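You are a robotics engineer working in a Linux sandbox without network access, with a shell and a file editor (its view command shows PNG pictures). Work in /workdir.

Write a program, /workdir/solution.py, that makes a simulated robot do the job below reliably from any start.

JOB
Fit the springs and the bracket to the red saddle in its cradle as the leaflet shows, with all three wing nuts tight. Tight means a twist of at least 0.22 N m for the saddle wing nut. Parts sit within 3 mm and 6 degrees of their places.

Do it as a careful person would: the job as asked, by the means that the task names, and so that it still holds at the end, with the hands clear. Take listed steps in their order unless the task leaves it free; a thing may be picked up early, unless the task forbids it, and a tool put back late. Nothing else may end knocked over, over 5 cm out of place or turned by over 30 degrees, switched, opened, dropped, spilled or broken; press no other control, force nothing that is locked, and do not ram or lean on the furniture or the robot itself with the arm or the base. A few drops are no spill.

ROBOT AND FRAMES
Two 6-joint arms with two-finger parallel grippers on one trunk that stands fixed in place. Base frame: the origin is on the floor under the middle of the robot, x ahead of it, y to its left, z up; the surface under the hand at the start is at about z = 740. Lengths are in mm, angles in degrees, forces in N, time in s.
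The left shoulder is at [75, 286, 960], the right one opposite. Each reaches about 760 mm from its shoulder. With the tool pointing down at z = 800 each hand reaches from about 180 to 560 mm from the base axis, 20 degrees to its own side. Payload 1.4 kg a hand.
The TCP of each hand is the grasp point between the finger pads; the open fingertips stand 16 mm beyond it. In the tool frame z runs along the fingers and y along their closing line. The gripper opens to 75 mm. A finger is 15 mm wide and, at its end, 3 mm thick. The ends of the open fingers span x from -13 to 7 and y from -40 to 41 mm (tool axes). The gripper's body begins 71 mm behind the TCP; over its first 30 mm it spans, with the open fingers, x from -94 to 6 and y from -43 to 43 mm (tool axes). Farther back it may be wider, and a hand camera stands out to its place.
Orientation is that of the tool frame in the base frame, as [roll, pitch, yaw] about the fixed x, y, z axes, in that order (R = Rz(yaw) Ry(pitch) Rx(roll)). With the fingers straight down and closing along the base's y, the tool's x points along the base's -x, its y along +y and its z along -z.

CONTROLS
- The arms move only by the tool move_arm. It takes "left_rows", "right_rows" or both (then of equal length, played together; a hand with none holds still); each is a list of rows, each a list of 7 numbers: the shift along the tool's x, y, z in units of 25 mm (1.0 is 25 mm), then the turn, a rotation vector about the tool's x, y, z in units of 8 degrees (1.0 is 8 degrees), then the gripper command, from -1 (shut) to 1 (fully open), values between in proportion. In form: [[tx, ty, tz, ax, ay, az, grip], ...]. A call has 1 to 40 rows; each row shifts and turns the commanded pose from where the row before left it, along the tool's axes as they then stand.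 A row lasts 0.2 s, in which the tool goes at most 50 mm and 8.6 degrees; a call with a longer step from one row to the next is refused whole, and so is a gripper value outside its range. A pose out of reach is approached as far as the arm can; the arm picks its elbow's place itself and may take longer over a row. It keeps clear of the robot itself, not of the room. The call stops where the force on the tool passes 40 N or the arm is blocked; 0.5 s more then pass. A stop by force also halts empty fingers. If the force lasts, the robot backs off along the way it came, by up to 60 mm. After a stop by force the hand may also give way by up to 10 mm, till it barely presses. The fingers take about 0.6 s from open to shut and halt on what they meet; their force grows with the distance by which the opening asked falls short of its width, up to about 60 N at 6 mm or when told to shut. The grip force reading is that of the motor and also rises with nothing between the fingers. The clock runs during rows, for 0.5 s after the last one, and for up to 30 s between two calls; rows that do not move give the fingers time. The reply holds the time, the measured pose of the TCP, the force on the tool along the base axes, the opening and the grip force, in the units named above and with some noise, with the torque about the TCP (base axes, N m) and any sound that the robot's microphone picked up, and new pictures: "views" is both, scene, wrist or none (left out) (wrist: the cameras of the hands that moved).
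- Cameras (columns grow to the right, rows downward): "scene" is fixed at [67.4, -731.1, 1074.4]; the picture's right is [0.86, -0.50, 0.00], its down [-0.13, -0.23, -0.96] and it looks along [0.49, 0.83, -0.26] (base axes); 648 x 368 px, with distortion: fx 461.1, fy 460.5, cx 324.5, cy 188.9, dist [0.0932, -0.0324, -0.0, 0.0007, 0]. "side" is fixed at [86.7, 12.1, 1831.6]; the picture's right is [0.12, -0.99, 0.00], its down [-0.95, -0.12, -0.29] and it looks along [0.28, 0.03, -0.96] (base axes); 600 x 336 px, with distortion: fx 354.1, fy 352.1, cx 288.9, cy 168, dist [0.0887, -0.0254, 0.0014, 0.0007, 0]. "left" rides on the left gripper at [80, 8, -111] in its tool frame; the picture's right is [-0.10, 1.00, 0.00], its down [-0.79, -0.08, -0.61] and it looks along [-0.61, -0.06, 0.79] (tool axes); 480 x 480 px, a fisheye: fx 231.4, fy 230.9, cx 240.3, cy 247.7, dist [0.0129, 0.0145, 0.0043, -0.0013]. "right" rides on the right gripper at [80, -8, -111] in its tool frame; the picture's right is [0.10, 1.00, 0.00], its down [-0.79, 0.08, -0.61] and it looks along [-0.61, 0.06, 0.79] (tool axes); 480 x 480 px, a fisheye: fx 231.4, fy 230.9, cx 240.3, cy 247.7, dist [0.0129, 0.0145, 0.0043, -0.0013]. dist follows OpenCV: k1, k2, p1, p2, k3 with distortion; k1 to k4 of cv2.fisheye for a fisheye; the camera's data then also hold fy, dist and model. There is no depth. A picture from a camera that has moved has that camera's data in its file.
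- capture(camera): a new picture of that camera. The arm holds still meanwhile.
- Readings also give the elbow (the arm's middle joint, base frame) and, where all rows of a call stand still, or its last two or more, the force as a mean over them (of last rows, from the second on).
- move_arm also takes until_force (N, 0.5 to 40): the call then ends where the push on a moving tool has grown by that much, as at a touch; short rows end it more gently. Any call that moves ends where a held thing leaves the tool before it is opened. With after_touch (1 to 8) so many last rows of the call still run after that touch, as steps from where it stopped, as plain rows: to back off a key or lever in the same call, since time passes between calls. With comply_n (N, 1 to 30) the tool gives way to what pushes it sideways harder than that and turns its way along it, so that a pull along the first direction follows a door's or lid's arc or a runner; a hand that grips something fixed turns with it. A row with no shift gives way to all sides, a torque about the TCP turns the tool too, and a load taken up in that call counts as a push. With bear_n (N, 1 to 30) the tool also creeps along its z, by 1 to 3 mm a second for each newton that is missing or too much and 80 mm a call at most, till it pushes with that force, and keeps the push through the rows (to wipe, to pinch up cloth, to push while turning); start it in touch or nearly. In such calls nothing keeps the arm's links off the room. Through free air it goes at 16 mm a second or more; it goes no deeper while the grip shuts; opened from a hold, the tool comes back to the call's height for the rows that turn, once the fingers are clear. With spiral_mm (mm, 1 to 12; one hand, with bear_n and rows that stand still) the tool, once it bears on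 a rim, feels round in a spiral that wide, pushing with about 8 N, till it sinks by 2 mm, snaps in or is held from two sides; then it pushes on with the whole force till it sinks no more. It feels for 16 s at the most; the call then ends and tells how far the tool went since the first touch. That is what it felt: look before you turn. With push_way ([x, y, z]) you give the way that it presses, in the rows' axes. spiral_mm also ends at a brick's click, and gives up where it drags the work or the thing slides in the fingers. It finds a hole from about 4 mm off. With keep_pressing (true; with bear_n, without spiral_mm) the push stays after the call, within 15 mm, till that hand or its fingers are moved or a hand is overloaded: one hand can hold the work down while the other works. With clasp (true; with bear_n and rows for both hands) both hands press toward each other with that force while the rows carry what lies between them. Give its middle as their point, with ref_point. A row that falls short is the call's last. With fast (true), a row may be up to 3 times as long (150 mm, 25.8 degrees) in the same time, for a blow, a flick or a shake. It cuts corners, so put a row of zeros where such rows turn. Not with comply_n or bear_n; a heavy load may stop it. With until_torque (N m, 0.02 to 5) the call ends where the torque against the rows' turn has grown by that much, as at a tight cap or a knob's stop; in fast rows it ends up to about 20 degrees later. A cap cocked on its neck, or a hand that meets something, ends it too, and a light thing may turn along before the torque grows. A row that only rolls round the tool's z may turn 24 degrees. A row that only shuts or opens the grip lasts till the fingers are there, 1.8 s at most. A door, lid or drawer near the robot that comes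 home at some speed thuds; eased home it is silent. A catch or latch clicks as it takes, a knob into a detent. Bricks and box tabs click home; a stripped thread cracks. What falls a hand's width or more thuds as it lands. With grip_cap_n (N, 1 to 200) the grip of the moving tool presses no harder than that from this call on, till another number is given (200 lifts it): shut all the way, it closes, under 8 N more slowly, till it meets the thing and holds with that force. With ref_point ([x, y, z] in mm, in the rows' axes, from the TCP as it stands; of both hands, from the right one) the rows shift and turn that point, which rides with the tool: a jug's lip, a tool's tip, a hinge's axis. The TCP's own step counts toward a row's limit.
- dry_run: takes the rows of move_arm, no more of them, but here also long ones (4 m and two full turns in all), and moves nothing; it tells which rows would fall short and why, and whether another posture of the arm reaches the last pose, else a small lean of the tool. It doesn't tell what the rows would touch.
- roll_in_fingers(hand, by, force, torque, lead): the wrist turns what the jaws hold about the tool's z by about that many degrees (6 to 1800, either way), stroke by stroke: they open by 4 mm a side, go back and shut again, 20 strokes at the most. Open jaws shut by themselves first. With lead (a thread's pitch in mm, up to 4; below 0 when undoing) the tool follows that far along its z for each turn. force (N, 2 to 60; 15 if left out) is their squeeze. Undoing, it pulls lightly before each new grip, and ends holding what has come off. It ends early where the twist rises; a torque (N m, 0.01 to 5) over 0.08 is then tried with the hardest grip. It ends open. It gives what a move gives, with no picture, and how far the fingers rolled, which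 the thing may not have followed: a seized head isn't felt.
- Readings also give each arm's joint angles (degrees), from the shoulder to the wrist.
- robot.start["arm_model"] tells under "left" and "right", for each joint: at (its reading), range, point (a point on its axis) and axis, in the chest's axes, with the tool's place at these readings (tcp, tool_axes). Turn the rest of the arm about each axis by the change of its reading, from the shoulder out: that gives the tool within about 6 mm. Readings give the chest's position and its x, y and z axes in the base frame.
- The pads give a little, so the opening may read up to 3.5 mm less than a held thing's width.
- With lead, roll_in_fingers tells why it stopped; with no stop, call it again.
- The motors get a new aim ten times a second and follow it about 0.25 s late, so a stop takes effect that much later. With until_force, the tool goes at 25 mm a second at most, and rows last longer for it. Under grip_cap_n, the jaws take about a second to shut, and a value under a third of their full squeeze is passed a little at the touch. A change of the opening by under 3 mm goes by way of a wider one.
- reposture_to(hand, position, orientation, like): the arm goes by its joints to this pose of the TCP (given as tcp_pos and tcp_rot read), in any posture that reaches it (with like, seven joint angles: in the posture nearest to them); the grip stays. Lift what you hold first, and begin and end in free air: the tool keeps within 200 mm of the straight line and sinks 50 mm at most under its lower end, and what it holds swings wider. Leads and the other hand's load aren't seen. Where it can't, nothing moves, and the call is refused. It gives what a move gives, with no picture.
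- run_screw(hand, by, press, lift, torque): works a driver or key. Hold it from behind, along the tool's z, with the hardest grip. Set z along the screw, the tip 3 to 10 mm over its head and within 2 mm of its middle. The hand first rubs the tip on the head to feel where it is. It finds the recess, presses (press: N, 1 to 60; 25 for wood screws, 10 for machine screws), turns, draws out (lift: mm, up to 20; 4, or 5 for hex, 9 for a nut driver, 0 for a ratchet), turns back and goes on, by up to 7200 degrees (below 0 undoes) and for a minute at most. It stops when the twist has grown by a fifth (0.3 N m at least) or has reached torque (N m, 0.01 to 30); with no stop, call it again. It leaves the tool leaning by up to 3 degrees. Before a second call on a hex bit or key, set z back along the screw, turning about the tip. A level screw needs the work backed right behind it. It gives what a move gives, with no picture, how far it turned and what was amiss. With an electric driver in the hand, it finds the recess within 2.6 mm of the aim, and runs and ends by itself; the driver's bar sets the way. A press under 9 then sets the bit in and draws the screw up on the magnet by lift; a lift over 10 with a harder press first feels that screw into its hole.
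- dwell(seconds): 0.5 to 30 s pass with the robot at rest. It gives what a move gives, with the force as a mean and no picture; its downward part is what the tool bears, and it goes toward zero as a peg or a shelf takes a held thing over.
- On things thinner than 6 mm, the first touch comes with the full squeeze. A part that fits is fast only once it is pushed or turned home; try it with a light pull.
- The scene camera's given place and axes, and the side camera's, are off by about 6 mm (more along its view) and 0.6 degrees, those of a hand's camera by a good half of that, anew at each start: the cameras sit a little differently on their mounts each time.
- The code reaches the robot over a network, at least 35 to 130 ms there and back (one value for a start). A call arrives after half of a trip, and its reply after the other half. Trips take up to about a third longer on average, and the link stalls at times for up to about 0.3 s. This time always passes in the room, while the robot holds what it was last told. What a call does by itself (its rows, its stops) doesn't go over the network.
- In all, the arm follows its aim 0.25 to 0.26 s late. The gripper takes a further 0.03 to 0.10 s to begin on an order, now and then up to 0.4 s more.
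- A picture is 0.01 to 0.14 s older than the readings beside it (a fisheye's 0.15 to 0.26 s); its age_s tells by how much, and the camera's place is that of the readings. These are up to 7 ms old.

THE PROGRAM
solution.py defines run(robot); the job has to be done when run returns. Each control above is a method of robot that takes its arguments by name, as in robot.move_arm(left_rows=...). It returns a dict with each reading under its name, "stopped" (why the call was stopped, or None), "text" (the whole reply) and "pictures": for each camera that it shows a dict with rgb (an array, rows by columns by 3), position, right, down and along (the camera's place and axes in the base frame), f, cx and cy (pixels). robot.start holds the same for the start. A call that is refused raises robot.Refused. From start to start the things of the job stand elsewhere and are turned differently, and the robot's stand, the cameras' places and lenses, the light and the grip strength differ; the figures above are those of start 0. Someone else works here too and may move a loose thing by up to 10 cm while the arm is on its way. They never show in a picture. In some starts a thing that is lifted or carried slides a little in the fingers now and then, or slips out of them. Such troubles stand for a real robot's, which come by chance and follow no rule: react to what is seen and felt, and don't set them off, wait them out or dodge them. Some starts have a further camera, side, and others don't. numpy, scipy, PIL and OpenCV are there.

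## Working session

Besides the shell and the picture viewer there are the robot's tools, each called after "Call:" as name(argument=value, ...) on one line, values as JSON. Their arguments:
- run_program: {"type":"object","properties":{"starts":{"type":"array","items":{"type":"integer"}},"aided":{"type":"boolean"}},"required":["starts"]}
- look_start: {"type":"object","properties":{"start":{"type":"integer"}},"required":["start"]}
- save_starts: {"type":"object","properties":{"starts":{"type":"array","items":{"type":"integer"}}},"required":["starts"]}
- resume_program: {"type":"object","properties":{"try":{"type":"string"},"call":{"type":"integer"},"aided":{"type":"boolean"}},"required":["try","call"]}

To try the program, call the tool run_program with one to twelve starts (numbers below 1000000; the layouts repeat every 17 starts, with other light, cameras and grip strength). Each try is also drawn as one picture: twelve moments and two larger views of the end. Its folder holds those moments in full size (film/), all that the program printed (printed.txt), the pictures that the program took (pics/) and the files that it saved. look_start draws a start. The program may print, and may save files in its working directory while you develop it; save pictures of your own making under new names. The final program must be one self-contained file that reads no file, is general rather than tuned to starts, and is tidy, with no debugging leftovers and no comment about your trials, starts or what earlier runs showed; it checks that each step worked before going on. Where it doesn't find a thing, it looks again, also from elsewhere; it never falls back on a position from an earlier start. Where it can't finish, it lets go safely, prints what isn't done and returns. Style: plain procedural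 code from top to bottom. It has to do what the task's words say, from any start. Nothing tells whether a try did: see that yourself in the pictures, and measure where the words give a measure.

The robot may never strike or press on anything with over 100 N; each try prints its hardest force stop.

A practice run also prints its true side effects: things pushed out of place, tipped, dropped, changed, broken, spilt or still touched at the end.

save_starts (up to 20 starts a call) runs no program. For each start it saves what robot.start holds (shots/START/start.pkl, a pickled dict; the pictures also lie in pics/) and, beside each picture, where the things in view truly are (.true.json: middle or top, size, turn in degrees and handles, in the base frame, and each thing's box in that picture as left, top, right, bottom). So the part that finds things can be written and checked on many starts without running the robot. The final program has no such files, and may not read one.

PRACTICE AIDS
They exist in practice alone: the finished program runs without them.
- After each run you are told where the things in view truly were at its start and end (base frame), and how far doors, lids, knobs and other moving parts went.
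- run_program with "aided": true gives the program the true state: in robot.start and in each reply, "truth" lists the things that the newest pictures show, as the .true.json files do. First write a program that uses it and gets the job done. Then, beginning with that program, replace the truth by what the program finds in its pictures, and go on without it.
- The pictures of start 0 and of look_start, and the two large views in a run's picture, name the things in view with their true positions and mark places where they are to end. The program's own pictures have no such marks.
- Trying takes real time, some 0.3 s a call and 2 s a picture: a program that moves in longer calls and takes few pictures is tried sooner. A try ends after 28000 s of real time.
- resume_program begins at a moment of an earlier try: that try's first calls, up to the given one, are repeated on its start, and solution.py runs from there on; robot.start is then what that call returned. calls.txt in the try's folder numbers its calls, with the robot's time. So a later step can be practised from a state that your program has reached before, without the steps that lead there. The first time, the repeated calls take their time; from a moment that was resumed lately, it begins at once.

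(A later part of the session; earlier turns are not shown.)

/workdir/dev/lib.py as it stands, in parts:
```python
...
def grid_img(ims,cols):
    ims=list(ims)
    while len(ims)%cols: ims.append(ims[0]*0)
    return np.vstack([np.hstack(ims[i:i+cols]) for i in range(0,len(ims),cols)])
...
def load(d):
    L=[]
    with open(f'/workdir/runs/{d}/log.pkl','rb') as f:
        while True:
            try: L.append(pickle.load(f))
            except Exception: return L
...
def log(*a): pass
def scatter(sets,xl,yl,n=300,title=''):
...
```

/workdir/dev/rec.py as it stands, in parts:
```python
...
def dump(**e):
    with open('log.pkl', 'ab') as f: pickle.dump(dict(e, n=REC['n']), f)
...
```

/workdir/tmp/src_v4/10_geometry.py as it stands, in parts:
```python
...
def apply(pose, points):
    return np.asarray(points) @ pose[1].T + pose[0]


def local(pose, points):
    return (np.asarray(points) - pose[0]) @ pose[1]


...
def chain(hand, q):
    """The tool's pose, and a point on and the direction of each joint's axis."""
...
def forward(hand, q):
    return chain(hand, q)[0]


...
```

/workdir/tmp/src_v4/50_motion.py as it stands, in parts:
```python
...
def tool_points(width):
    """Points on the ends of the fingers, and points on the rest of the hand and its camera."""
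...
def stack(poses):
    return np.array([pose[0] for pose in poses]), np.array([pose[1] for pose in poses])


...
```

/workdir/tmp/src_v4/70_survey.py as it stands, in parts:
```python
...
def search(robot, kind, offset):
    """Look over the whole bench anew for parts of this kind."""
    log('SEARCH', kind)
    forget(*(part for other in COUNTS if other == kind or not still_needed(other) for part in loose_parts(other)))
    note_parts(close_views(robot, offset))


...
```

```bash
cd /workdir; export OMP_NUM_THREADS=1 OPENBLAS_NUM_THREADS=1; cat > tmp/d3.py <<'E'
import sys; sys.path.insert(0,'dev')
from lib import *
OK,B=pickle.load(open('tmp/dry.pkl','rb'))
def kin(Q):
    c=[chain('right',q) for q in Q]
    return np.array([x[0][0] for x in c]),np.array([x[0][1] for x in c]),np.array([x[1] for x in c])
A=kin(OK);Bm=kin([(a+b)/2 for a,b,k in B]);Bb=kin([b for a,b,k in B])
pickle.dump((A,Bm,Bb),open('tmp/dry2.pkl','wb'))
# for each tool point: share of boundary postures that put it into a voxel that no OK posture comes within 6 mm of
from scipy.spatial import cKDTree
res=[]
for p in product(range(-100,121,20),range(-120,121,20),range(-170,-20,20)):
    p=np.array(p,float);t=cKDTree((A[0]+A[1]@p));d=t.query(Bb[0]+Bb[1]@p,k=8)[0][:,-1]
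    res.append((p,(A[0]+A[1]@p)[:,0].min()))
ims=[]
for p in ([80,-8,-111],[-44,95,-120],[-44,-95,-120]):
    a=A[0]+A[1]@np.array(p,float);b=Bm[0]+Bm[1]@np.array(p,float)
    for lo,hi in ((780,880),(880,920),(920,980),(980,1100)):
        ia=(a[:,2]>lo)&(a[:,2]<hi);ib=(b[:,2]>lo)&(b[:,2]<hi)
        ims.append(scatter([(a[ia,0],a[ia,1]),([],[]),(b[ib,0],b[ib,1])],(0,400),(-500,-100),330,f'{p} {lo}'))
cv2.imwrite('tmp/a.png',grid_img(ims,4))
E
sed -i '/^for p in product/,+2d' tmp/d3.py; rm -f tmp/a.png; python tmp/d3.py
```

```text
(no output)
```

View /workdir/tmp/a.png

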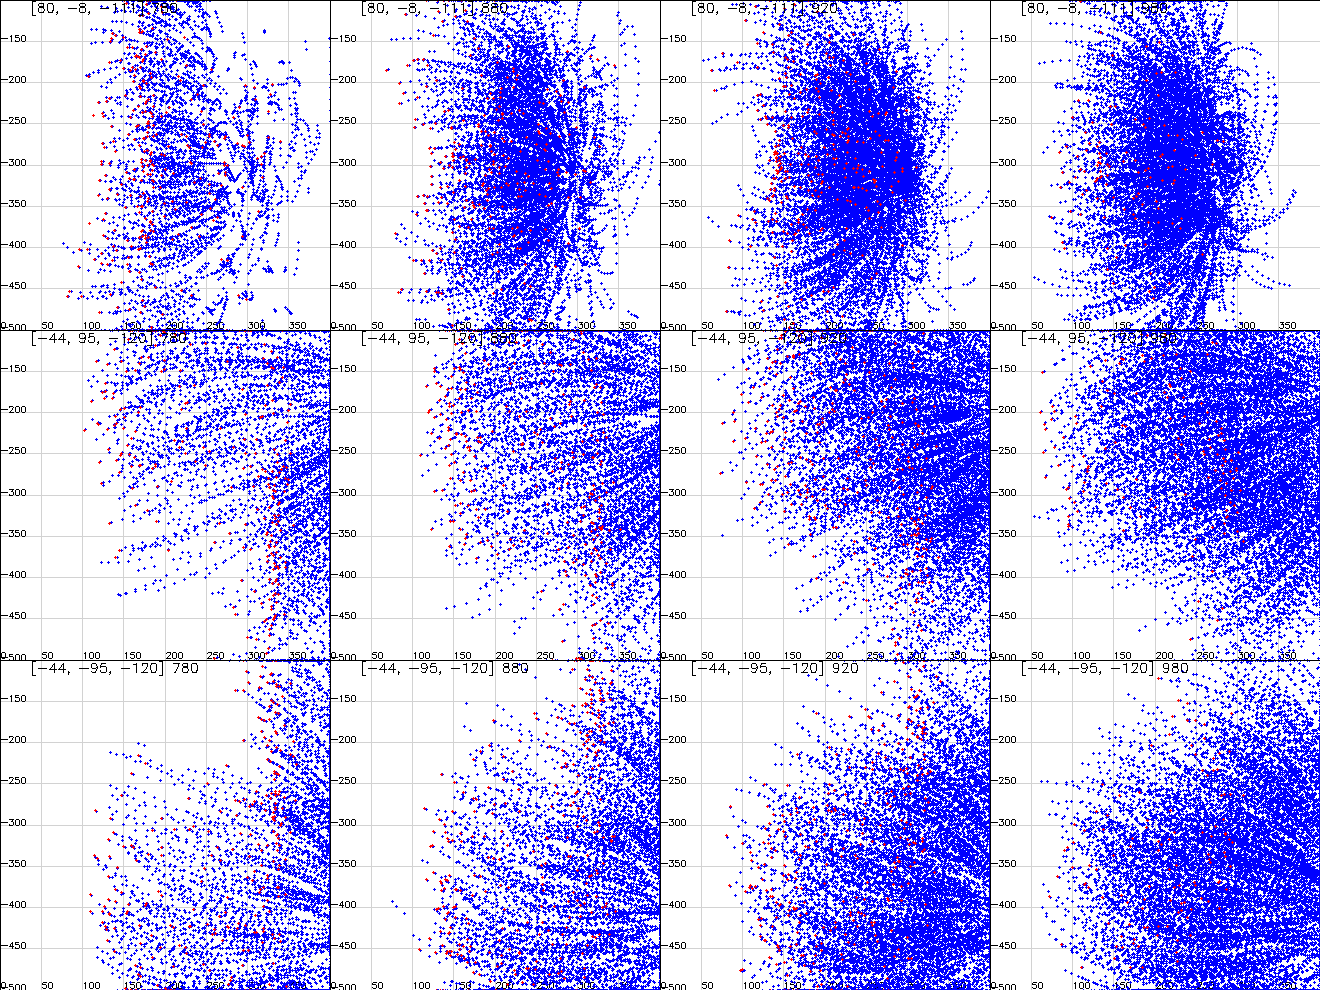

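```bash
cd /workdir; export OMP_NUM_THREADS=1 OPENBLAS_NUM_THREADS=1; cat > tmp/d4.py <<'E'
import sys; sys.path.insert(0,'dev')
from lib import *
A,Bm,Bb=pickle.load(open('tmp/dry2.pkl','rb'))
ends,rest=tool_points(75)
body=np.array([(x,y,z) for x in np.linspace(-94,6,8) for y in np.linspace(-43,43,7) for z in (-71,-86,-101)])
sets={'fing':np.vstack([ends[::4],rest[rest[:,2]>-65]]),'body':body,'cam':np.array([[80,-8,-111.]])}
ims=[]
for k,P in sets.items():
    X=(A[0][:,None]+P@np.swapaxes(A[1],1,2)).reshape(-1,3)
    for lo in (740,800,840,880,920,960,1000):
        i=(X[:,2]>lo)&(X[:,2]<lo+40)
        im=scatter([],(0,300),(-500,-100),230,f'{k} {lo}')
        u=np.int32(X[i,0]/300*230);v=np.int32(230-(X[i,1]+500)/400*230);ok=(u>=0)&(u<230)&(v>=0)&(v<230);im[v[ok],u[ok]]=(255,0,0);ims.append(im)
cv2.imwrite('tmp/a.png',grid_img(ims,7))
E
rm -f tmp/a.png; python tmp/d4.py
```

```text
(no output)
```

View /workdir/tmp/a.png

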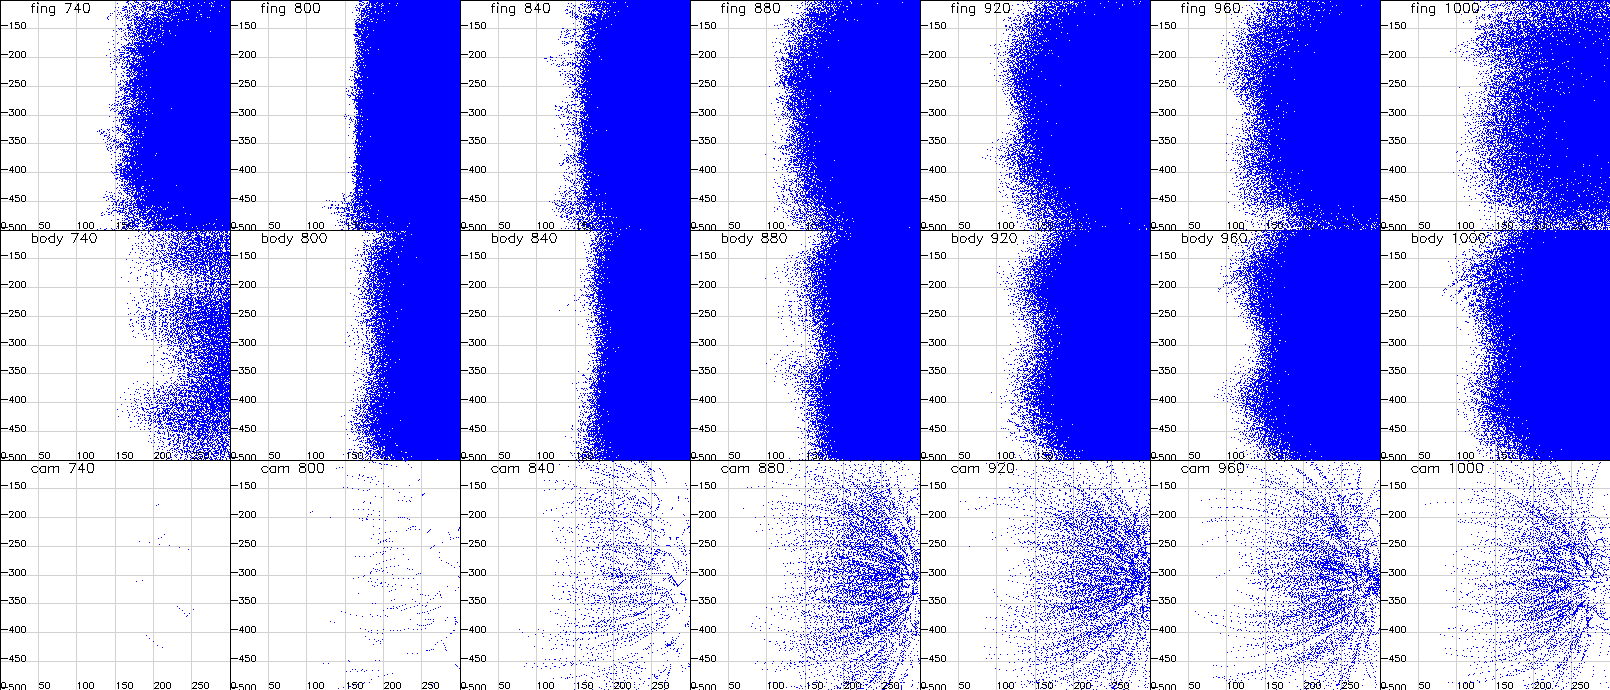

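View /workdir/start0/pics/000_scene.png

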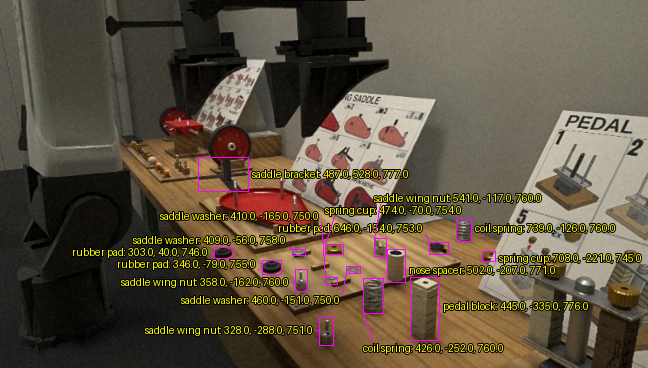

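View /workdir/start0/pics/000_side.png

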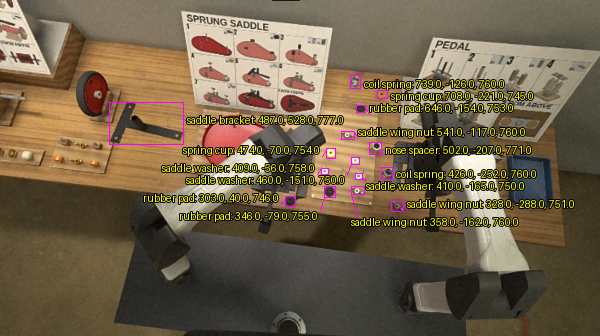

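```bash
cd /workdir; export OMP_NUM_THREADS=1 OPENBLAS_NUM_THREADS=1; grep -n "FINGER_SECTIONS =" -A3 src/*.py; cat > tmp/d5.py <<'E'
import sys; sys.path.insert(0,'dev')
from lib import *
from scipy.optimize import least_squares
A,Bm,Bb=pickle.load(open('tmp/dry2.pkl','rb'))
names='X0 Z0 Z1 Y0 rb ru'.split()
x0=np.r_[150,845,790,450,50,45, 80,12,-111,20,  0,43,-75,5,  -90,43,-75,5,  -44,60,-120,10, 0,40,10,3, -3,45,-40,5, 85,12,-135,15]
def dist(x,K,parts=False):
    X0,Z0,Z1,Y0,rb,ru=x[:6];S=x[6:].reshape(-1,4);S=np.vstack([S,S*[1,-1,1,1]]);S[[0,6,7,13],1]-=8
    X=K[0][:,None]+S[:,:3]@np.swapaxes(K[1],1,2)
    e=np.stack([X[...,0]-X0,np.maximum(X[...,2]-Z0,Z1-X[...,2]),np.abs(X[...,1])-Y0],-1)
    d1=np.linalg.norm(np.maximum(e,0),axis=-1)+np.minimum(e.max(-1),0)
    def cap(a,b):
        a=a[:,None];b=b[:,None];t=np.clip(((X-a)*(b-a)).sum(-1)/((b-a)**2).sum(-1),0,1);return np.linalg.norm(X-a-t[...,None]*(b-a),axis=-1)
    d2=cap(K[2][:,0],K[2][:,0]-[0,0,130])-rb;d3=cap(K[2][:,1],K[2][:,2])-ru
    D=np.stack([d1,d2,d3],1)-S[:,3]
    return D if parts else D.min((1,2))
dA=dist(x0,A);i=dA<30;A2=[a[i] for a in A];print(i.sum())
print(np.percentile(dist(x0,Bm),[1,10,50,90,99]))
f=lambda x:np.r_[dist(x,Bm),np.minimum(dist(x,A2),0)*.5,(x-x0)*.05]
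r=least_squares(f,x0,loss='soft_l1',f_scale=3,max_nfev=60);x=r.x
print(dict(zip(names,x[:6].round(1))));print(x[6:].reshape(-1,4))
d=dist(x,Bm);print('B',np.percentile(d,[0,1,10,50,90,97,99,100]),'ok',np.percentile(dist(x,A2),[0,.1,1]))
D=dist(x,Bm,True);k=D.reshape(len(D),-1).argmin(1);print(np.bincount(k,minlength=42).reshape(3,-1))
OK,B=pickle.load(open('tmp/dry.pkl','rb'))
for j in np.argsort(-d)[:12]: print(d[j].round(),B[j][1].round(),Bm[0][j].round(),divmod(k[j],14))
E
time python tmp/d5.py
```

```text
src/20_camera.py:15:FINGER_SECTIONS = [(TIP, 5.6, -6.5, 3.0), (-4, 6.0, -23, 6.4), (-42, 7.0, -55, 19.0), (-60, 8.0, -70, 21.5)]
src/20_camera.py-16-
src/20_camera.py-17-arms = {hand: {"error": USUAL_ERROR.copy(), "slack": 0, "trim": 0, "moves": 0, "opening": FULL_OPENING, "held": None} for hand in HANDS}
src/20_camera.py-18-
5315
[-17.28  -4.99  13.48  24.68  35.19]
{'X0': 153.8, 'Z0': 851.8, 'Z1': 802.0, 'Y0': 427.7, 'rb': 35.3, 'ru': 35.4}
[[ 103.72   15.43 -101.44   -3.68]
 [   9.6    48.58  -75.75    0.75]
 [ -78.77   42.92  -59.75   28.29]
 [ -34.1     1.05 -157.49   42.09]
 [  -3.04   32.25    2.04   22.46]
 [  -6.     46.79  -52.11   25.72]
 [ 129.63   16.78 -144.97  -19.89]]
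B [-15.23  -8.39  -3.26   0.37   4.92   8.75  11.19  14.89] ok [-25.1  -19.41  -8.45]
[[ 70   1  90   3 141 148   4  61   1  46   3 129 153   3]
 [  2   0   1   0   0   0   7   1   0   2   0   0   0   7]
 [ 18   0   6   0   0  17  14  15   0   4   0   0   4  26]]
15.0 [ 16.  -1. 147.  40.  -2.  20.] [ 191. -242.  821.] (0, 11)
14.0 [ 27. -14. 146.  38.   8.  18.] [ 230. -227.  856.] (2, 13)
13.0 [-16.   7. 156. -12.  13. -31.] [ 299. -428.  787.] (0, 0)
13.0 [ -4.  16. 147.   6. -28.  -5.] [ 285. -243.  769.] (0, 0)
12.0 [  2.  28. 142.   9.  32.   2.] [ 270. -377.  746.] (0, 7)
12.0 [  2.  17. 156. -15. -16.  36.] [ 293. -220.  752.] (0, 7)
12.0 [ 47. -26. 159.  26.  20.  30.] [ 204. -198.  839.] (0, 5)
12.0 [-31.  31. 143.   5. -35.  12.] [ 283. -313.  742.] (0, 7)
12.0 [ 44.  20. 132.  12.  12.  26.] [ 291. -103.  775.] (0, 0)
11.0 [-17.  32. 144. -14.  44. -24.] [ 266. -496.  757.] (0, 0)
11.0 [ 37.  19. 152.  -9.  25.  -8.] [ 289. -225.  752.] (0, 6)
11.0 [-15.  14. 147.   3.   9.  -3.] [ 287. -388.  762.] (0, 7)
real	0m29.722s
user	0m29.286s
sys	0m0.116s
```

```bash
cd /workdir; export OMP_NUM_THREADS=1 OPENBLAS_NUM_THREADS=1; cat > tmp/d6.py <<'E'
import sys; sys.path.insert(0,'dev')
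from lib import *
from scipy.optimize import least_squares
A,Bm,Bb=pickle.load(open('tmp/dry2.pkl','rb'))
names='X0 Z0 Z1 Y0 rb ru'.split()
rng=np.random.default_rng(int(sys.argv[1]))
x00=np.r_[140,840,810,420,40,35, 92,12,-100,20, 80,12,-135,20,  0,43,-75,15,  -90,43,-75,15,  -44,25,-125,40, 0,40,10,15, -3,55,-50,15, -70,55,-60,15]
def dist(x,K,parts=False):
    X0,Z0,Z1,Y0,rb,ru=x[:6];S=x[6:].reshape(-1,4);n=len(S);S=np.vstack([S,S*[1,-1,1,1]]);S[[0,1,n,n+1],1]-=8
    X=K[0][:,None]+S[:,:3]@np.swapaxes(K[1],1,2)
    e=np.stack([X[...,0]-X0,np.maximum(X[...,2]-Z0,Z1-X[...,2]),np.abs(X[...,1])-Y0],-1)
    d1=np.linalg.norm(np.maximum(e,0),axis=-1)+np.minimum(e.max(-1),0)
    def cap(a,b):
        a=a[:,None];b=b[:,None];t=np.clip(((X-a)*(b-a)).sum(-1)/((b-a)**2).sum(-1),0,1);return np.linalg.norm(X-a-t[...,None]*(b-a),axis=-1)
    d2=cap(K[2][:,0],K[2][:,0]-[0,0,130])-rb;d3=cap(K[2][:,1],K[2][:,2])-ru
    D=np.stack([d1,d2,d3],1)-S[:,3]
    return D if parts else D.min((1,2))
dA=dist(x00,A);i=dA<18;A2=[a[i] for a in A];print(i.sum())
for it in range(4):
    x0=x00+rng.normal(size=len(x00))*4*(it>0)
    f=lambda x:np.r_[dist(x,Bm),np.minimum(dist(x,A2),0)*.7,(x-x00)*.1]
    r=least_squares(f,x0,loss='soft_l1',f_scale=3,max_nfev=40);x=r.x
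    print(r.cost,dict(zip(names,x[:6].round(1))));print(x[6:].reshape(-1,4).round(1).tolist())
    d=dist(x,Bm);print('B',np.percentile(d,[0,1,10,50,90,97,99,100]),'ok',np.percentile(dist(x,A2),[0,.1,1]))
    D=dist(x,Bm,True);k=D.reshape(len(D),-1).argmin(1);print(np.bincount(k,minlength=48).reshape(3,-1))
OK,B=pickle.load(open('tmp/dry.pkl','rb'))
for j in np.argsort(-d)[:6]: print(d[j].round(),B[j][1].round(),Bm[0][j].round(),divmod(k[j],16))
E
python tmp/d6.py 1 > tmp/o1.txt & python tmp/d6.py 2 > tmp/o2.txt; wait; cat tmp/o1.txt; tail -n 25 tmp/o2.txt
```

```text
2607
4836.226944904344 {'X0': 160.2, 'Z0': 854.5, 'Z1': 797.4, 'Y0': 432.0, 'rb': 39.4, 'ru': 40.1}
[[110.1, 18.1, -92.7, -16.1], [129.8, -16.8, -143.3, -25.0], [1.5, 44.0, -27.6, 10.3], [-85.5, 48.4, -58.8, 14.9], [-35.1, -0.1, -160.1, 35.2], [-2.0, 32.0, 7.2, 13.5], [-3.0, 51.9, -55.0, 13.7], [-39.9, 19.4, -58.0, 44.6]]
B [-17.23  -9.71  -2.67   0.41   4.33   9.72  12.77  16.87] ok [-16.22 -14.34  -9.44]
[[ 70   3  52  77   1 122 106  22  63   4  56  34   3 107 105  31]
 [  2   5   0   0   0   0   0   0   1   7   0   2   0   0   0   0]
 [ 15  29   0   4   0   0  14   6  12  16   0   2   0   0   2   4]]
5374.281166236713 {'X0': 157.7, 'Z0': 854.5, 'Z1': 798.8, 'Y0': 428.0, 'rb': 37.8, 'ru': 37.7}
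[[106.5, 17.8, -97.8, -11.0], [132.0, 16.5, -146.7, -24.1], [-30.8, -23.4, -51.4, 42.3], [-89.3, 50.7, -59.1, 13.9], [-53.6, 8.9, -138.2, 30.8], [-1.4, 32.8, 5.1, 16.1], [-3.7, 49.0, -51.7, 18.8], [-69.5, 47.4, -58.2, 19.6]]
B [-15.04  -9.16  -2.83   0.39   5.02  10.29  12.98  16.12] ok [-20.55 -17.15 -10.63]
[[ 70   5  27  66   2 134 144  15  60   2  23  19   3 125 138  22]
 [  2   9   0   0   0   0   0   1   1   6   0   1   0   0   0   1]
 [ 13  15   4   2   0   0  12   2  14  29   6   0   0   0   2   2]]
4905.290167789398 {'X0': 160.2, 'Z0': 854.5, 'Z1': 797.3, 'Y0': 431.7, 'rb': 40.0, 'ru': 40.0}
[[110.1, -18.0, -92.7, -16.2], [130.2, 16.5, -141.1, -25.1], [-3.0, 51.9, -55.1, 13.8], [-85.1, 48.1, -59.0, 15.3], [-53.2, 8.3, -138.0, 29.0], [-1.9, 32.1, 7.3, 13.4], [1.4, 43.7, -27.9, 10.7], [-41.1, 22.2, -58.0, 42.1]]
B [-17.18  -9.72  -2.67   0.43   4.29   9.92  13.6   19.26] ok [-16.17 -14.28  -9.47]
[[ 62   4 106  77   2 122  52  22  69   3 103  34   2 107  57  31]
 [  1   8   0   1   0   0   0   0   2   7   0   2   0   0   0   0]
 [ 12  16  14   4   0   0   0   5  15  29   3   2   0   0   0   3]]
5428.369200766238 {'X0': 157.9, 'Z0': 854.4, 'Z1': 798.9, 'Y0': 428.7, 'rb': 37.9, 'ru': 37.8}
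[[106.5, 17.9, -97.6, -11.2], [131.8, -16.4, -146.6, -24.2], [-30.6, 23.8, -51.1, 41.7], [-96.1, 63.3, -66.9, -0.7], [-53.7, 8.8, -137.7, 31.0], [-1.5, 32.7, 5.1, 16.0], [-3.7, 49.0, -51.7, 18.5], [-81.7, 48.5, -58.6, 17.7]]
B [-15.04  -9.1   -2.84   0.38   5.18  10.04  12.99  16.26] ok [-20.33 -17.04 -10.33]
[[ 70   2  25  27   2 134 143  53  60   5  29   1   4 125 138  37]
 [  2   6   0   0   0   0   0   1   1   9   0   1   0   0   0   1]
 [ 13  29   6   0   0   0  12   4  14  15   4   0   0   0   2   2]]
16.0 [ 48.  30. 150.  13.  76.  -1.] [ 277. -299.  841.] (1, 9)
16.0 [ 27. -14. 146.  38.   8.  18.] [ 230. -227.  856.] (2, 1)
16.0 [-16.   7. 156. -12.  13. -31.] [ 299. -428.  787.] (0, 0)
15.0 [ 16.  -1. 147.  40.  -2.  20.] [ 191. -242.  821.] (0, 13)
15.0 [-30.  26. 133.  45. -29. -49.] [ 223. -333.  787.] (0, 8)
14.0 [ -4.  16. 147.   6. -28.  -5.] [ 285. -243.  769.] (0, 0)
 [ 15  29   0   4   0   0  14   6  12  16   0   2   0   0   2   4]]
6434.4913641657795 {'X0': 156.5, 'Z0': 854.1, 'Z1': 799.4, 'Y0': 429.5, 'rb': 42.8, 'ru': 39.8}
[[97.4, 4.9, -110.9, 3.5], [80.5, 14.9, -122.5, -10.6], [-4.8, 50.3, -56.0, 19.4], [-81.4, 38.5, -70.9, 5.2], [-34.8, 1.6, -160.1, 37.3], [-0.9, 34.1, 6.9, 15.3], [2.9, 45.6, -28.3, 12.4], [-78.6, 40.5, -59.2, 27.2]]
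B [-15.01  -9.66  -2.78   0.5    5.22   9.35  13.25  19.55] ok [-30.78 -29.1  -17.02]
[[ 75   0 110   0   3 123  53  94  66   0 116   0   2 106  59  49]
 [  9   0   0   0   0   0   0   1   8   0   0   0   0   0   0   2]
 [ 32   0  17   0   0   0   0   6  38   0   4   0   0   0   0   4]]
6665.61560807024 {'X0': 156.6, 'Z0': 855.5, 'Z1': 799.7, 'Y0': 428.5, 'rb': 43.1, 'ru': 39.9}
[[98.2, 5.4, -111.6, 2.6], [81.1, 7.2, -117.6, -9.5], [5.1, 31.1, -66.3, 9.7], [-88.0, 51.1, -59.5, 15.0], [-34.7, 0.4, -158.6, 38.3], [-1.6, 33.6, 3.2, 17.2], [-4.1, 48.7, -52.3, 20.2], [-60.8, 38.7, -57.7, 28.5]]
B [-14.96  -7.9   -2.94   0.49   5.54   9.16  12.97  19.17] ok [-31.   -29.43 -16.96]
[[ 75   0   2  72   3 139 145  21  65   0   2  28   3 127 149  24]
 [  9   0   0   0   0   0   0   1   7   0   0   2   0   0   0   0]
 [ 32   0   0   3   0   0  17   4  39   0   0   1   0   0   3   4]]
5684.92741719703 {'X0': 156.3, 'Z0': 853.2, 'Z1': 800.8, 'Y0': 428.4, 'rb': 36.7, 'ru': 36.8}
[[106.7, 18.1, -97.6, -10.0], [131.0, 16.5, -144.9, -22.6], [-2.7, 44.3, -69.7, 8.9], [-96.6, 69.8, -59.4, -3.8], [-34.5, 1.8, -158.0, 38.4], [-2.4, 32.4, 3.5, 18.9], [-6.4, 46.1, -51.7, 23.7], [-72.2, 41.4, -57.8, 27.2]]
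B [-15.08  -8.89  -3.1    0.52   5.37   9.25  12.47  15.69] ok [-20.58 -17.19 -10.8 ]
[[ 68   4   1  38   3 137 151  53  62   3   0  10   3 128 153  39]
 [  2   7   0   0   0   0   0   1   1   7   0   1   0   0   0   1]
 [ 15  15   0   2   0   0  17   4  14  29   0   0   0   0   4   4]]
16.0 [-16.   7. 156. -12.  13. -31.] [ 299. -428.  787.] (0, 0)
15.0 [ 16.  -1. 147.  40.  -2.  20.] [ 191. -242.  821.] (0, 13)
15.0 [ 27. -14. 146.  38.   8.  18.] [ 230. -227.  856.] (2, 9)
14.0 [ -4.  16. 147.   6. -28.  -5.] [ 285. -243.  769.] (0, 0)
14.0 [-30.  26. 133.  45. -29. -49.] [ 223. -333.  787.] (0, 8)
14.0 [  2.  17. 156. -15. -16.  36.] [ 293. -220.  752.] (0, 8)
```

```bash
cd /workdir; export OMP_NUM_THREADS=1 OPENBLAS_NUM_THREADS=1; cat > tmp/d7.py <<'E'
import sys; sys.path.insert(0,'dev')
from lib import *
A,Bm,Bb=pickle.load(open('tmp/dry2.pkl','rb'))
S=np.array([[1.5, 44.0, -27.6, 10.3], [-85.5, 48.4, -58.8, 14.9], [-35.1, -0.1, -160.1, 35.2], [-2.0, 32.0, 7.2, 13.5], [-3.0, 51.9, -55.0, 13.7], [-39.9, 19.4, -58.0, 44.6]]);S=np.vstack([S,S*[1,-1,1,1]])
def dist(K):
    X=K[0][:,None]+S[:,:3]@np.swapaxes(K[1],1,2)
    e=np.stack([X[...,0]-160,np.maximum(X[...,2]-854.5,797-X[...,2]),np.abs(X[...,1])-432],-1)
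    d=np.linalg.norm(np.maximum(e,0),axis=-1)+np.minimum(e.max(-1),0)-S[:,3]
    return d.min(1),X[np.arange(len(X)),d.argmin(1)]
d,X=dist(Bm);i=d>7
ims=[scatter([(X[:,1],d)],(-520,-50),(-20,30),450)]
for c in ([80,-8,-111],):
    a=A[0]+A[1]@np.array(c,float);b=(Bm[0]+Bm[1]@np.array(c,float))[i]
    for lo,hi in ((-340,-260),(-230,0),(-430,-370)):
        ia=(a[:,1]>lo)&(a[:,1]<hi)&(a[:,0]<230);ib=(b[:,1]>lo)&(b[:,1]<hi)
        ims.append(scatter([(a[ia,0],a[ia,2]),([],[]),(b[ib,0],b[ib,2])],(0,300),(780,1080),450,f'{lo}'))
    ia=(a[:,2]>890)&(a[:,0]<200);ib=b[:,2]>890
    ims.append(scatter([(a[ia,0],a[ia,1]),([],[]),(b[ib,0],b[ib,1])],(0,300),(-450,-150),450))
    ia=(a[:,2]<850)&(a[:,0]<230);ib=b[:,2]<850
    ims.append(scatter([(a[ia,0],a[ia,1]),([],[]),(b[ib,0],b[ib,1])],(0,450),(-500,-50),450))
cv2.imwrite('tmp/a.png',grid_img(ims,3))
E
rm -f tmp/a.png; python tmp/d7.py
```

```text
(no output)
```

View /workdir/tmp/a.png

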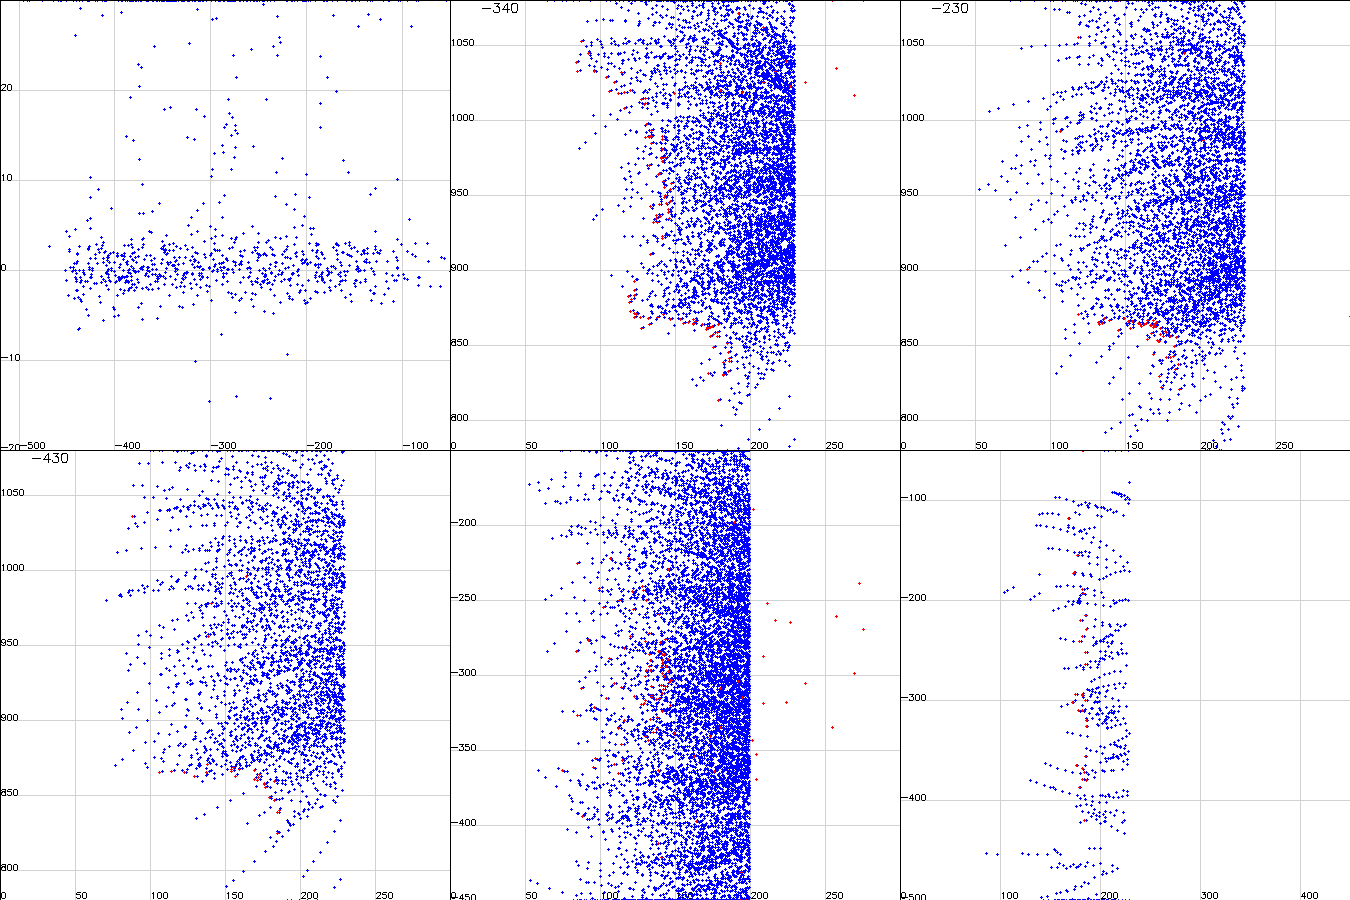

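```bash
cd /workdir; export OMP_NUM_THREADS=1 OPENBLAS_NUM_THREADS=1; sed -n 1,75p src/20_camera.py; cat > tmp/d8.py <<'E'
import sys; sys.path.insert(0,'dev')
from lib import *
for d in sorted(glob.glob('runs/015*')+glob.glob('runs/014*')+glob.glob('runs/013*')):
    out={}
    with open(d+'/log.pkl','rb') as f:
        while len(out)<2:
            e=pickle.load(f)
            if e['kind']=='pic': out[e['hand']]=local(forward(e['hand'],e['q']),e['shot']['position']).round()
    print(d,out)
E
python tmp/d8.py
```

```text
# ---------------------------------------------------------------- true hand and camera poses
# The readings come from the motors. Each arm's errors are one vector: six joint offsets, six
# flexes (degrees per N m), six backlashes, the camera's shift and turn on its mount, and the
# shift and lean of the whole arm.

MOUNT = {"left": (np.array([80.3, 8.0, -111.0]), rot([-28.44, -31.36, 91.78])),
         "right": (np.array([80.3, -8.0, -111.0]), rot([-30.56, -27.70, 81.11]))}
USUAL_ERROR = np.r_[np.zeros(6), 0, 0.057, 0.048, 0.46, 1.15, 0, 0.13, 0.02, 0, 0, 0.06, 0.05, np.zeros(10), -1.1]
ERROR_SPREAD = np.r_[0.4, 0.4, 0.4, 4, 4, 4, 1e-3, 0.01, 0.01, 0.04, 0.15, 1e-3,
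                     0.02, 0.01, 1e-3, 1e-3, 0.01, 0.01, 4, 2.5, 4, 0.3, 0.3, 0.3, 50, 50, 50, 0.25, 0.5]
MIDDLE_POSTURE = np.array([0.0, 25, 85, 70, 0, 0])
TIP = 16.0
FULL_OPENING = 75.0
# Cuts through a finger, as (z, x of its front, x of its back, thickness).
FINGER_SECTIONS = [(TIP, 5.6, -6.5, 3.0), (-4, 6.0, -23, 6.4), (-42, 7.0, -55, 19.0), (-60, 8.0, -70, 21.5)]

arms = {hand: {"error": USUAL_ERROR.copy(), "slack": 0, "trim": 0, "moves": 0, "opening": FULL_OPENING, "held": None} for hand in HANDS}


def true_stand(hand, error):
    """The move that takes the whole arm from where it is read to where it stands."""
    return shifted(turned((np.zeros(3), np.eye(3)), [*error[27:], 0], BASE[hand]), error[24:27])


def true_tool(hand, q, slack, error):
    """slack tells, from -1 to 1, where in its backlash each motor stands."""
    bent = q + error[:6] + error[6:12] * gravity_torque(hand, q) - error[12:18] * slack
    return compose(true_stand(hand, error), forward(hand, bent))


def true_mount(hand, error):
    return MOUNT[hand][0] + error[18:21], rot(error[21:24]) @ MOUNT[hand][1]


def project(picture, points, camera=None):
    x = local(camera or picture["camera"], points)
    r = np.hypot(x[..., 0], x[..., 1]) + 1e-9
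    theta = np.arctan2(r, x[..., 2])
    scale = theta * np.polyval(picture["lens"], theta * theta) / r
    return picture["middle"] + picture["focus"] * scale[..., None] * x[..., :2]


def lens_rays(picture, pixels):
    """Directions, in the camera's own axes, in which these pixels look."""
    xy = (pixels - picture["middle"]) / picture["focus"]
    bent = np.linalg.norm(xy, axis=-1, keepdims=True) + 1e-9
    theta = bent
    for _ in range(6):
        theta = bent / np.polyval(picture["lens"], theta * theta)
    return np.concatenate([np.sin(theta) * xy / bent, np.cos(theta)], axis=-1)


def on_level(picture, pixels, z):
    eye, axes = picture["camera"]
    rays = lens_rays(picture, np.asarray(pixels, float)) @ axes.T
    return eye + rays * (z - eye[2]) / np.minimum(rays[..., 2:], -1e-3)


def sample(image, pixels, method=cv2.INTER_LINEAR):
    pixels = np.asarray(pixels, np.float32)
    if pixels.ndim == 2:
        return np.concatenate([cv2.remap(image, pixels[None, first:first + 30000], None, method)[0]
                               for first in range(0, len(pixels), 30000)])
    return cv2.remap(image, pixels, None, method)


def colours(picture, pixels, method=cv2.INTER_LINEAR):
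    return sample(picture["smooth"], pixels, method) / np.float32(255 * 128)


def open_view(picture):
    """Mask of the pixels that show the room and not the gripper or the lens's rim."""
    mask = np.zeros(picture["rgb"].shape[:2], np.uint8)
    cv2.circle(mask, tuple(int(v) for v in picture["middle"]), int(1.1 * picture["focus"][0]), 1, -1)
    mount = true_mount(picture["hand"], arms[picture["hand"]]["error"])
runs/013_start204 {'left': array([  79.,    8., -111.]), 'right': array([  80.,   -7., -110.])}
runs/013_start206 {'left': array([  80.,    8., -111.]), 'right': array([  80.,   -8., -110.])}
runs/013_start208 {'left': array([  80.,    8., -111.]), 'right': array([  80.,   -7., -110.])}
runs/013_start209 {'left': array([  80.,    8., -111.]), 'right': array([  82.,   -8., -109.])}
runs/013_start210 {'left': array([  81.,    8., -111.]), 'right': array([  81.,   -8., -110.])}
runs/013_start213 {'left': array([  80.,    7., -111.]), 'right': array([  80.,   -8., -110.])}
runs/013_start217 {'left': array([  80.,    7., -111.]), 'right': array([  80.,   -8., -110.])}
runs/013_start218 {'left': array([  79.,    8., -108.]), 'right': array([  81.,   -7., -111.])}
runs/013_start219 {'left': array([  80.,    7., -111.]), 'right': array([  80.,   -8., -111.])}
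runs/013_start220 {'left': array([  81.,    8., -111.]), 'right': array([  81.,   -8., -111.])}
runs/014_start222 {'left': array([  81.,    8., -111.]), 'right': array([  81.,   -8., -111.])}
runs/014_start223 {'left': array([  81.,    7., -111.]), 'right': array([  81.,   -8., -110.])}
runs/014_start224 {'left': array([  81.,    9., -111.]), 'right': array([  81.,   -8., -111.])}
runs/014_start226 {'left': array([  80.,    7., -111.]), 'right': array([  80.,   -8., -111.])}
runs/014_start227 {'left': array([  82.,    8., -110.]), 'right': array([  81.,   -8., -110.])}
runs/014_start228 {'left': array([  80.,    8., -111.]), 'right': array([  80.,   -8., -110.])}
runs/014_start229 {'left': array([  81.,    8., -111.]), 'right': array([  81.,   -8., -111.])}
runs/014_start230 {'left': array([  81.,    9., -111.]), 'right': array([  81.,   -8., -110.])}
runs/014_start232 {'left': array([  80.,    7., -111.]), 'right': array([  80.,   -8., -110.])}
runs/014_start233 {'left': array([  81.,    8., -111.]), 'right': array([  81.,   -8., -111.])}
runs/014_start236 {'left': array([  80.,    7., -111.]), 'right': array([  80.,   -8., -110.])}
runs/015_start238 {'left': array([  81.,    9., -111.]), 'right': array([  81.,   -8., -111.])}
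runs/015_start239 {'left': array([  80.,    8., -111.]), 'right': array([  80.,   -7., -111.])}
runs/015_start240 {'left': array([  81.,    8., -111.]), 'right': array([  81.,   -8., -111.])}
runs/015_start241 {'left': array([  80.,    8., -110.]), 'right': array([  81.,   -8., -111.])}
runs/015_start242 {'left': array([  81.,    8., -111.]), 'right': array([  81.,   -9., -110.])}
runs/015_start244 {'left': array([  80.,    8., -111.]), 'right': array([  80.,   -8., -111.])}
runs/015_start246 {'left': array([  80.,    8., -111.]), 'right': array([  80.,   -8., -110.])}
runs/015_start247 {'left': array([  81.,    8., -111.]), 'right': array([  79.,   -8., -108.])}
runs/015_start248 {'left': array([  80.,    9., -111.]), 'right': array([  81.,   -8., -111.])}
runs/015_start250 {'left': array([  81.,    8., -111.]), 'right': array([  81.,   -8., -111.])}
runs/015_start253 {'left': array([  80.,    8., -111.]), 'right': array([  80.,   -8., -110.])}
runs/015_start254 {'left': array([  80.,    8., -111.]), 'right': array([  80.,   -7., -110.])}
```

```bash
cd /workdir; export OMP_NUM_THREADS=1 OPENBLAS_NUM_THREADS=1; cat > tmp/d9.py <<'E'
import sys; sys.path.insert(0,'dev')
from lib import *
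import re
for r in ('016_start248','016_start241','016_start239'):
    n=0;m=0
    for j,e in enumerate(e for e in load(r) if e.get('kind')=='dry'):
        C=np.array([apply(forward('right',q),[80,-8,-111]) for q in e['Q']])
        ins=(C[:,0]<160)&(C[:,2]<850)&(C[:,1]>-420)
        if ins.any():
            mm=re.search(r'\(row (\d+)',e['text']);k=int(mm[1])-1 if mm else 40
            m+=1
            if k>ins.argmax():
                n+=1
                if n<4: print(r,j,ins.argmax(),k,e['Q'][ins.argmax()].round(),e['text'][:150])
    print(r,n,m)
E
python tmp/d9.py
```

```text
016_start248 621 34 40 [-35.   8. 156.  -3. -41. -20.] every row is in reach
016_start248 656 38 40 [ 29.  17. 152.  11.  38.  65.] every row is in reach
016_start248 833 34 40 [ 36.  19. 142.  22.  31.  63.] every row is in reach
016_start248 4 32
016_start241 20 29 40 [-36.  20. 141.  18. -29. -18.] every row is in reach
016_start241 49 37 40 [ 44.  33. 127.  44.  31.  86.] every row is in reach
016_start241 189 29 40 [ 49.  10. 153.  -1.  43.  63.] every row is in reach
016_start241 6 24
016_start239 75 34 40 [ 35.  10. 145.  44.  46.  76.] every row is in reach
016_start239 263 37 40 [ 32.  31. 141.  21.  47.  54.] every row is in reach
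016_start239 2 30
```

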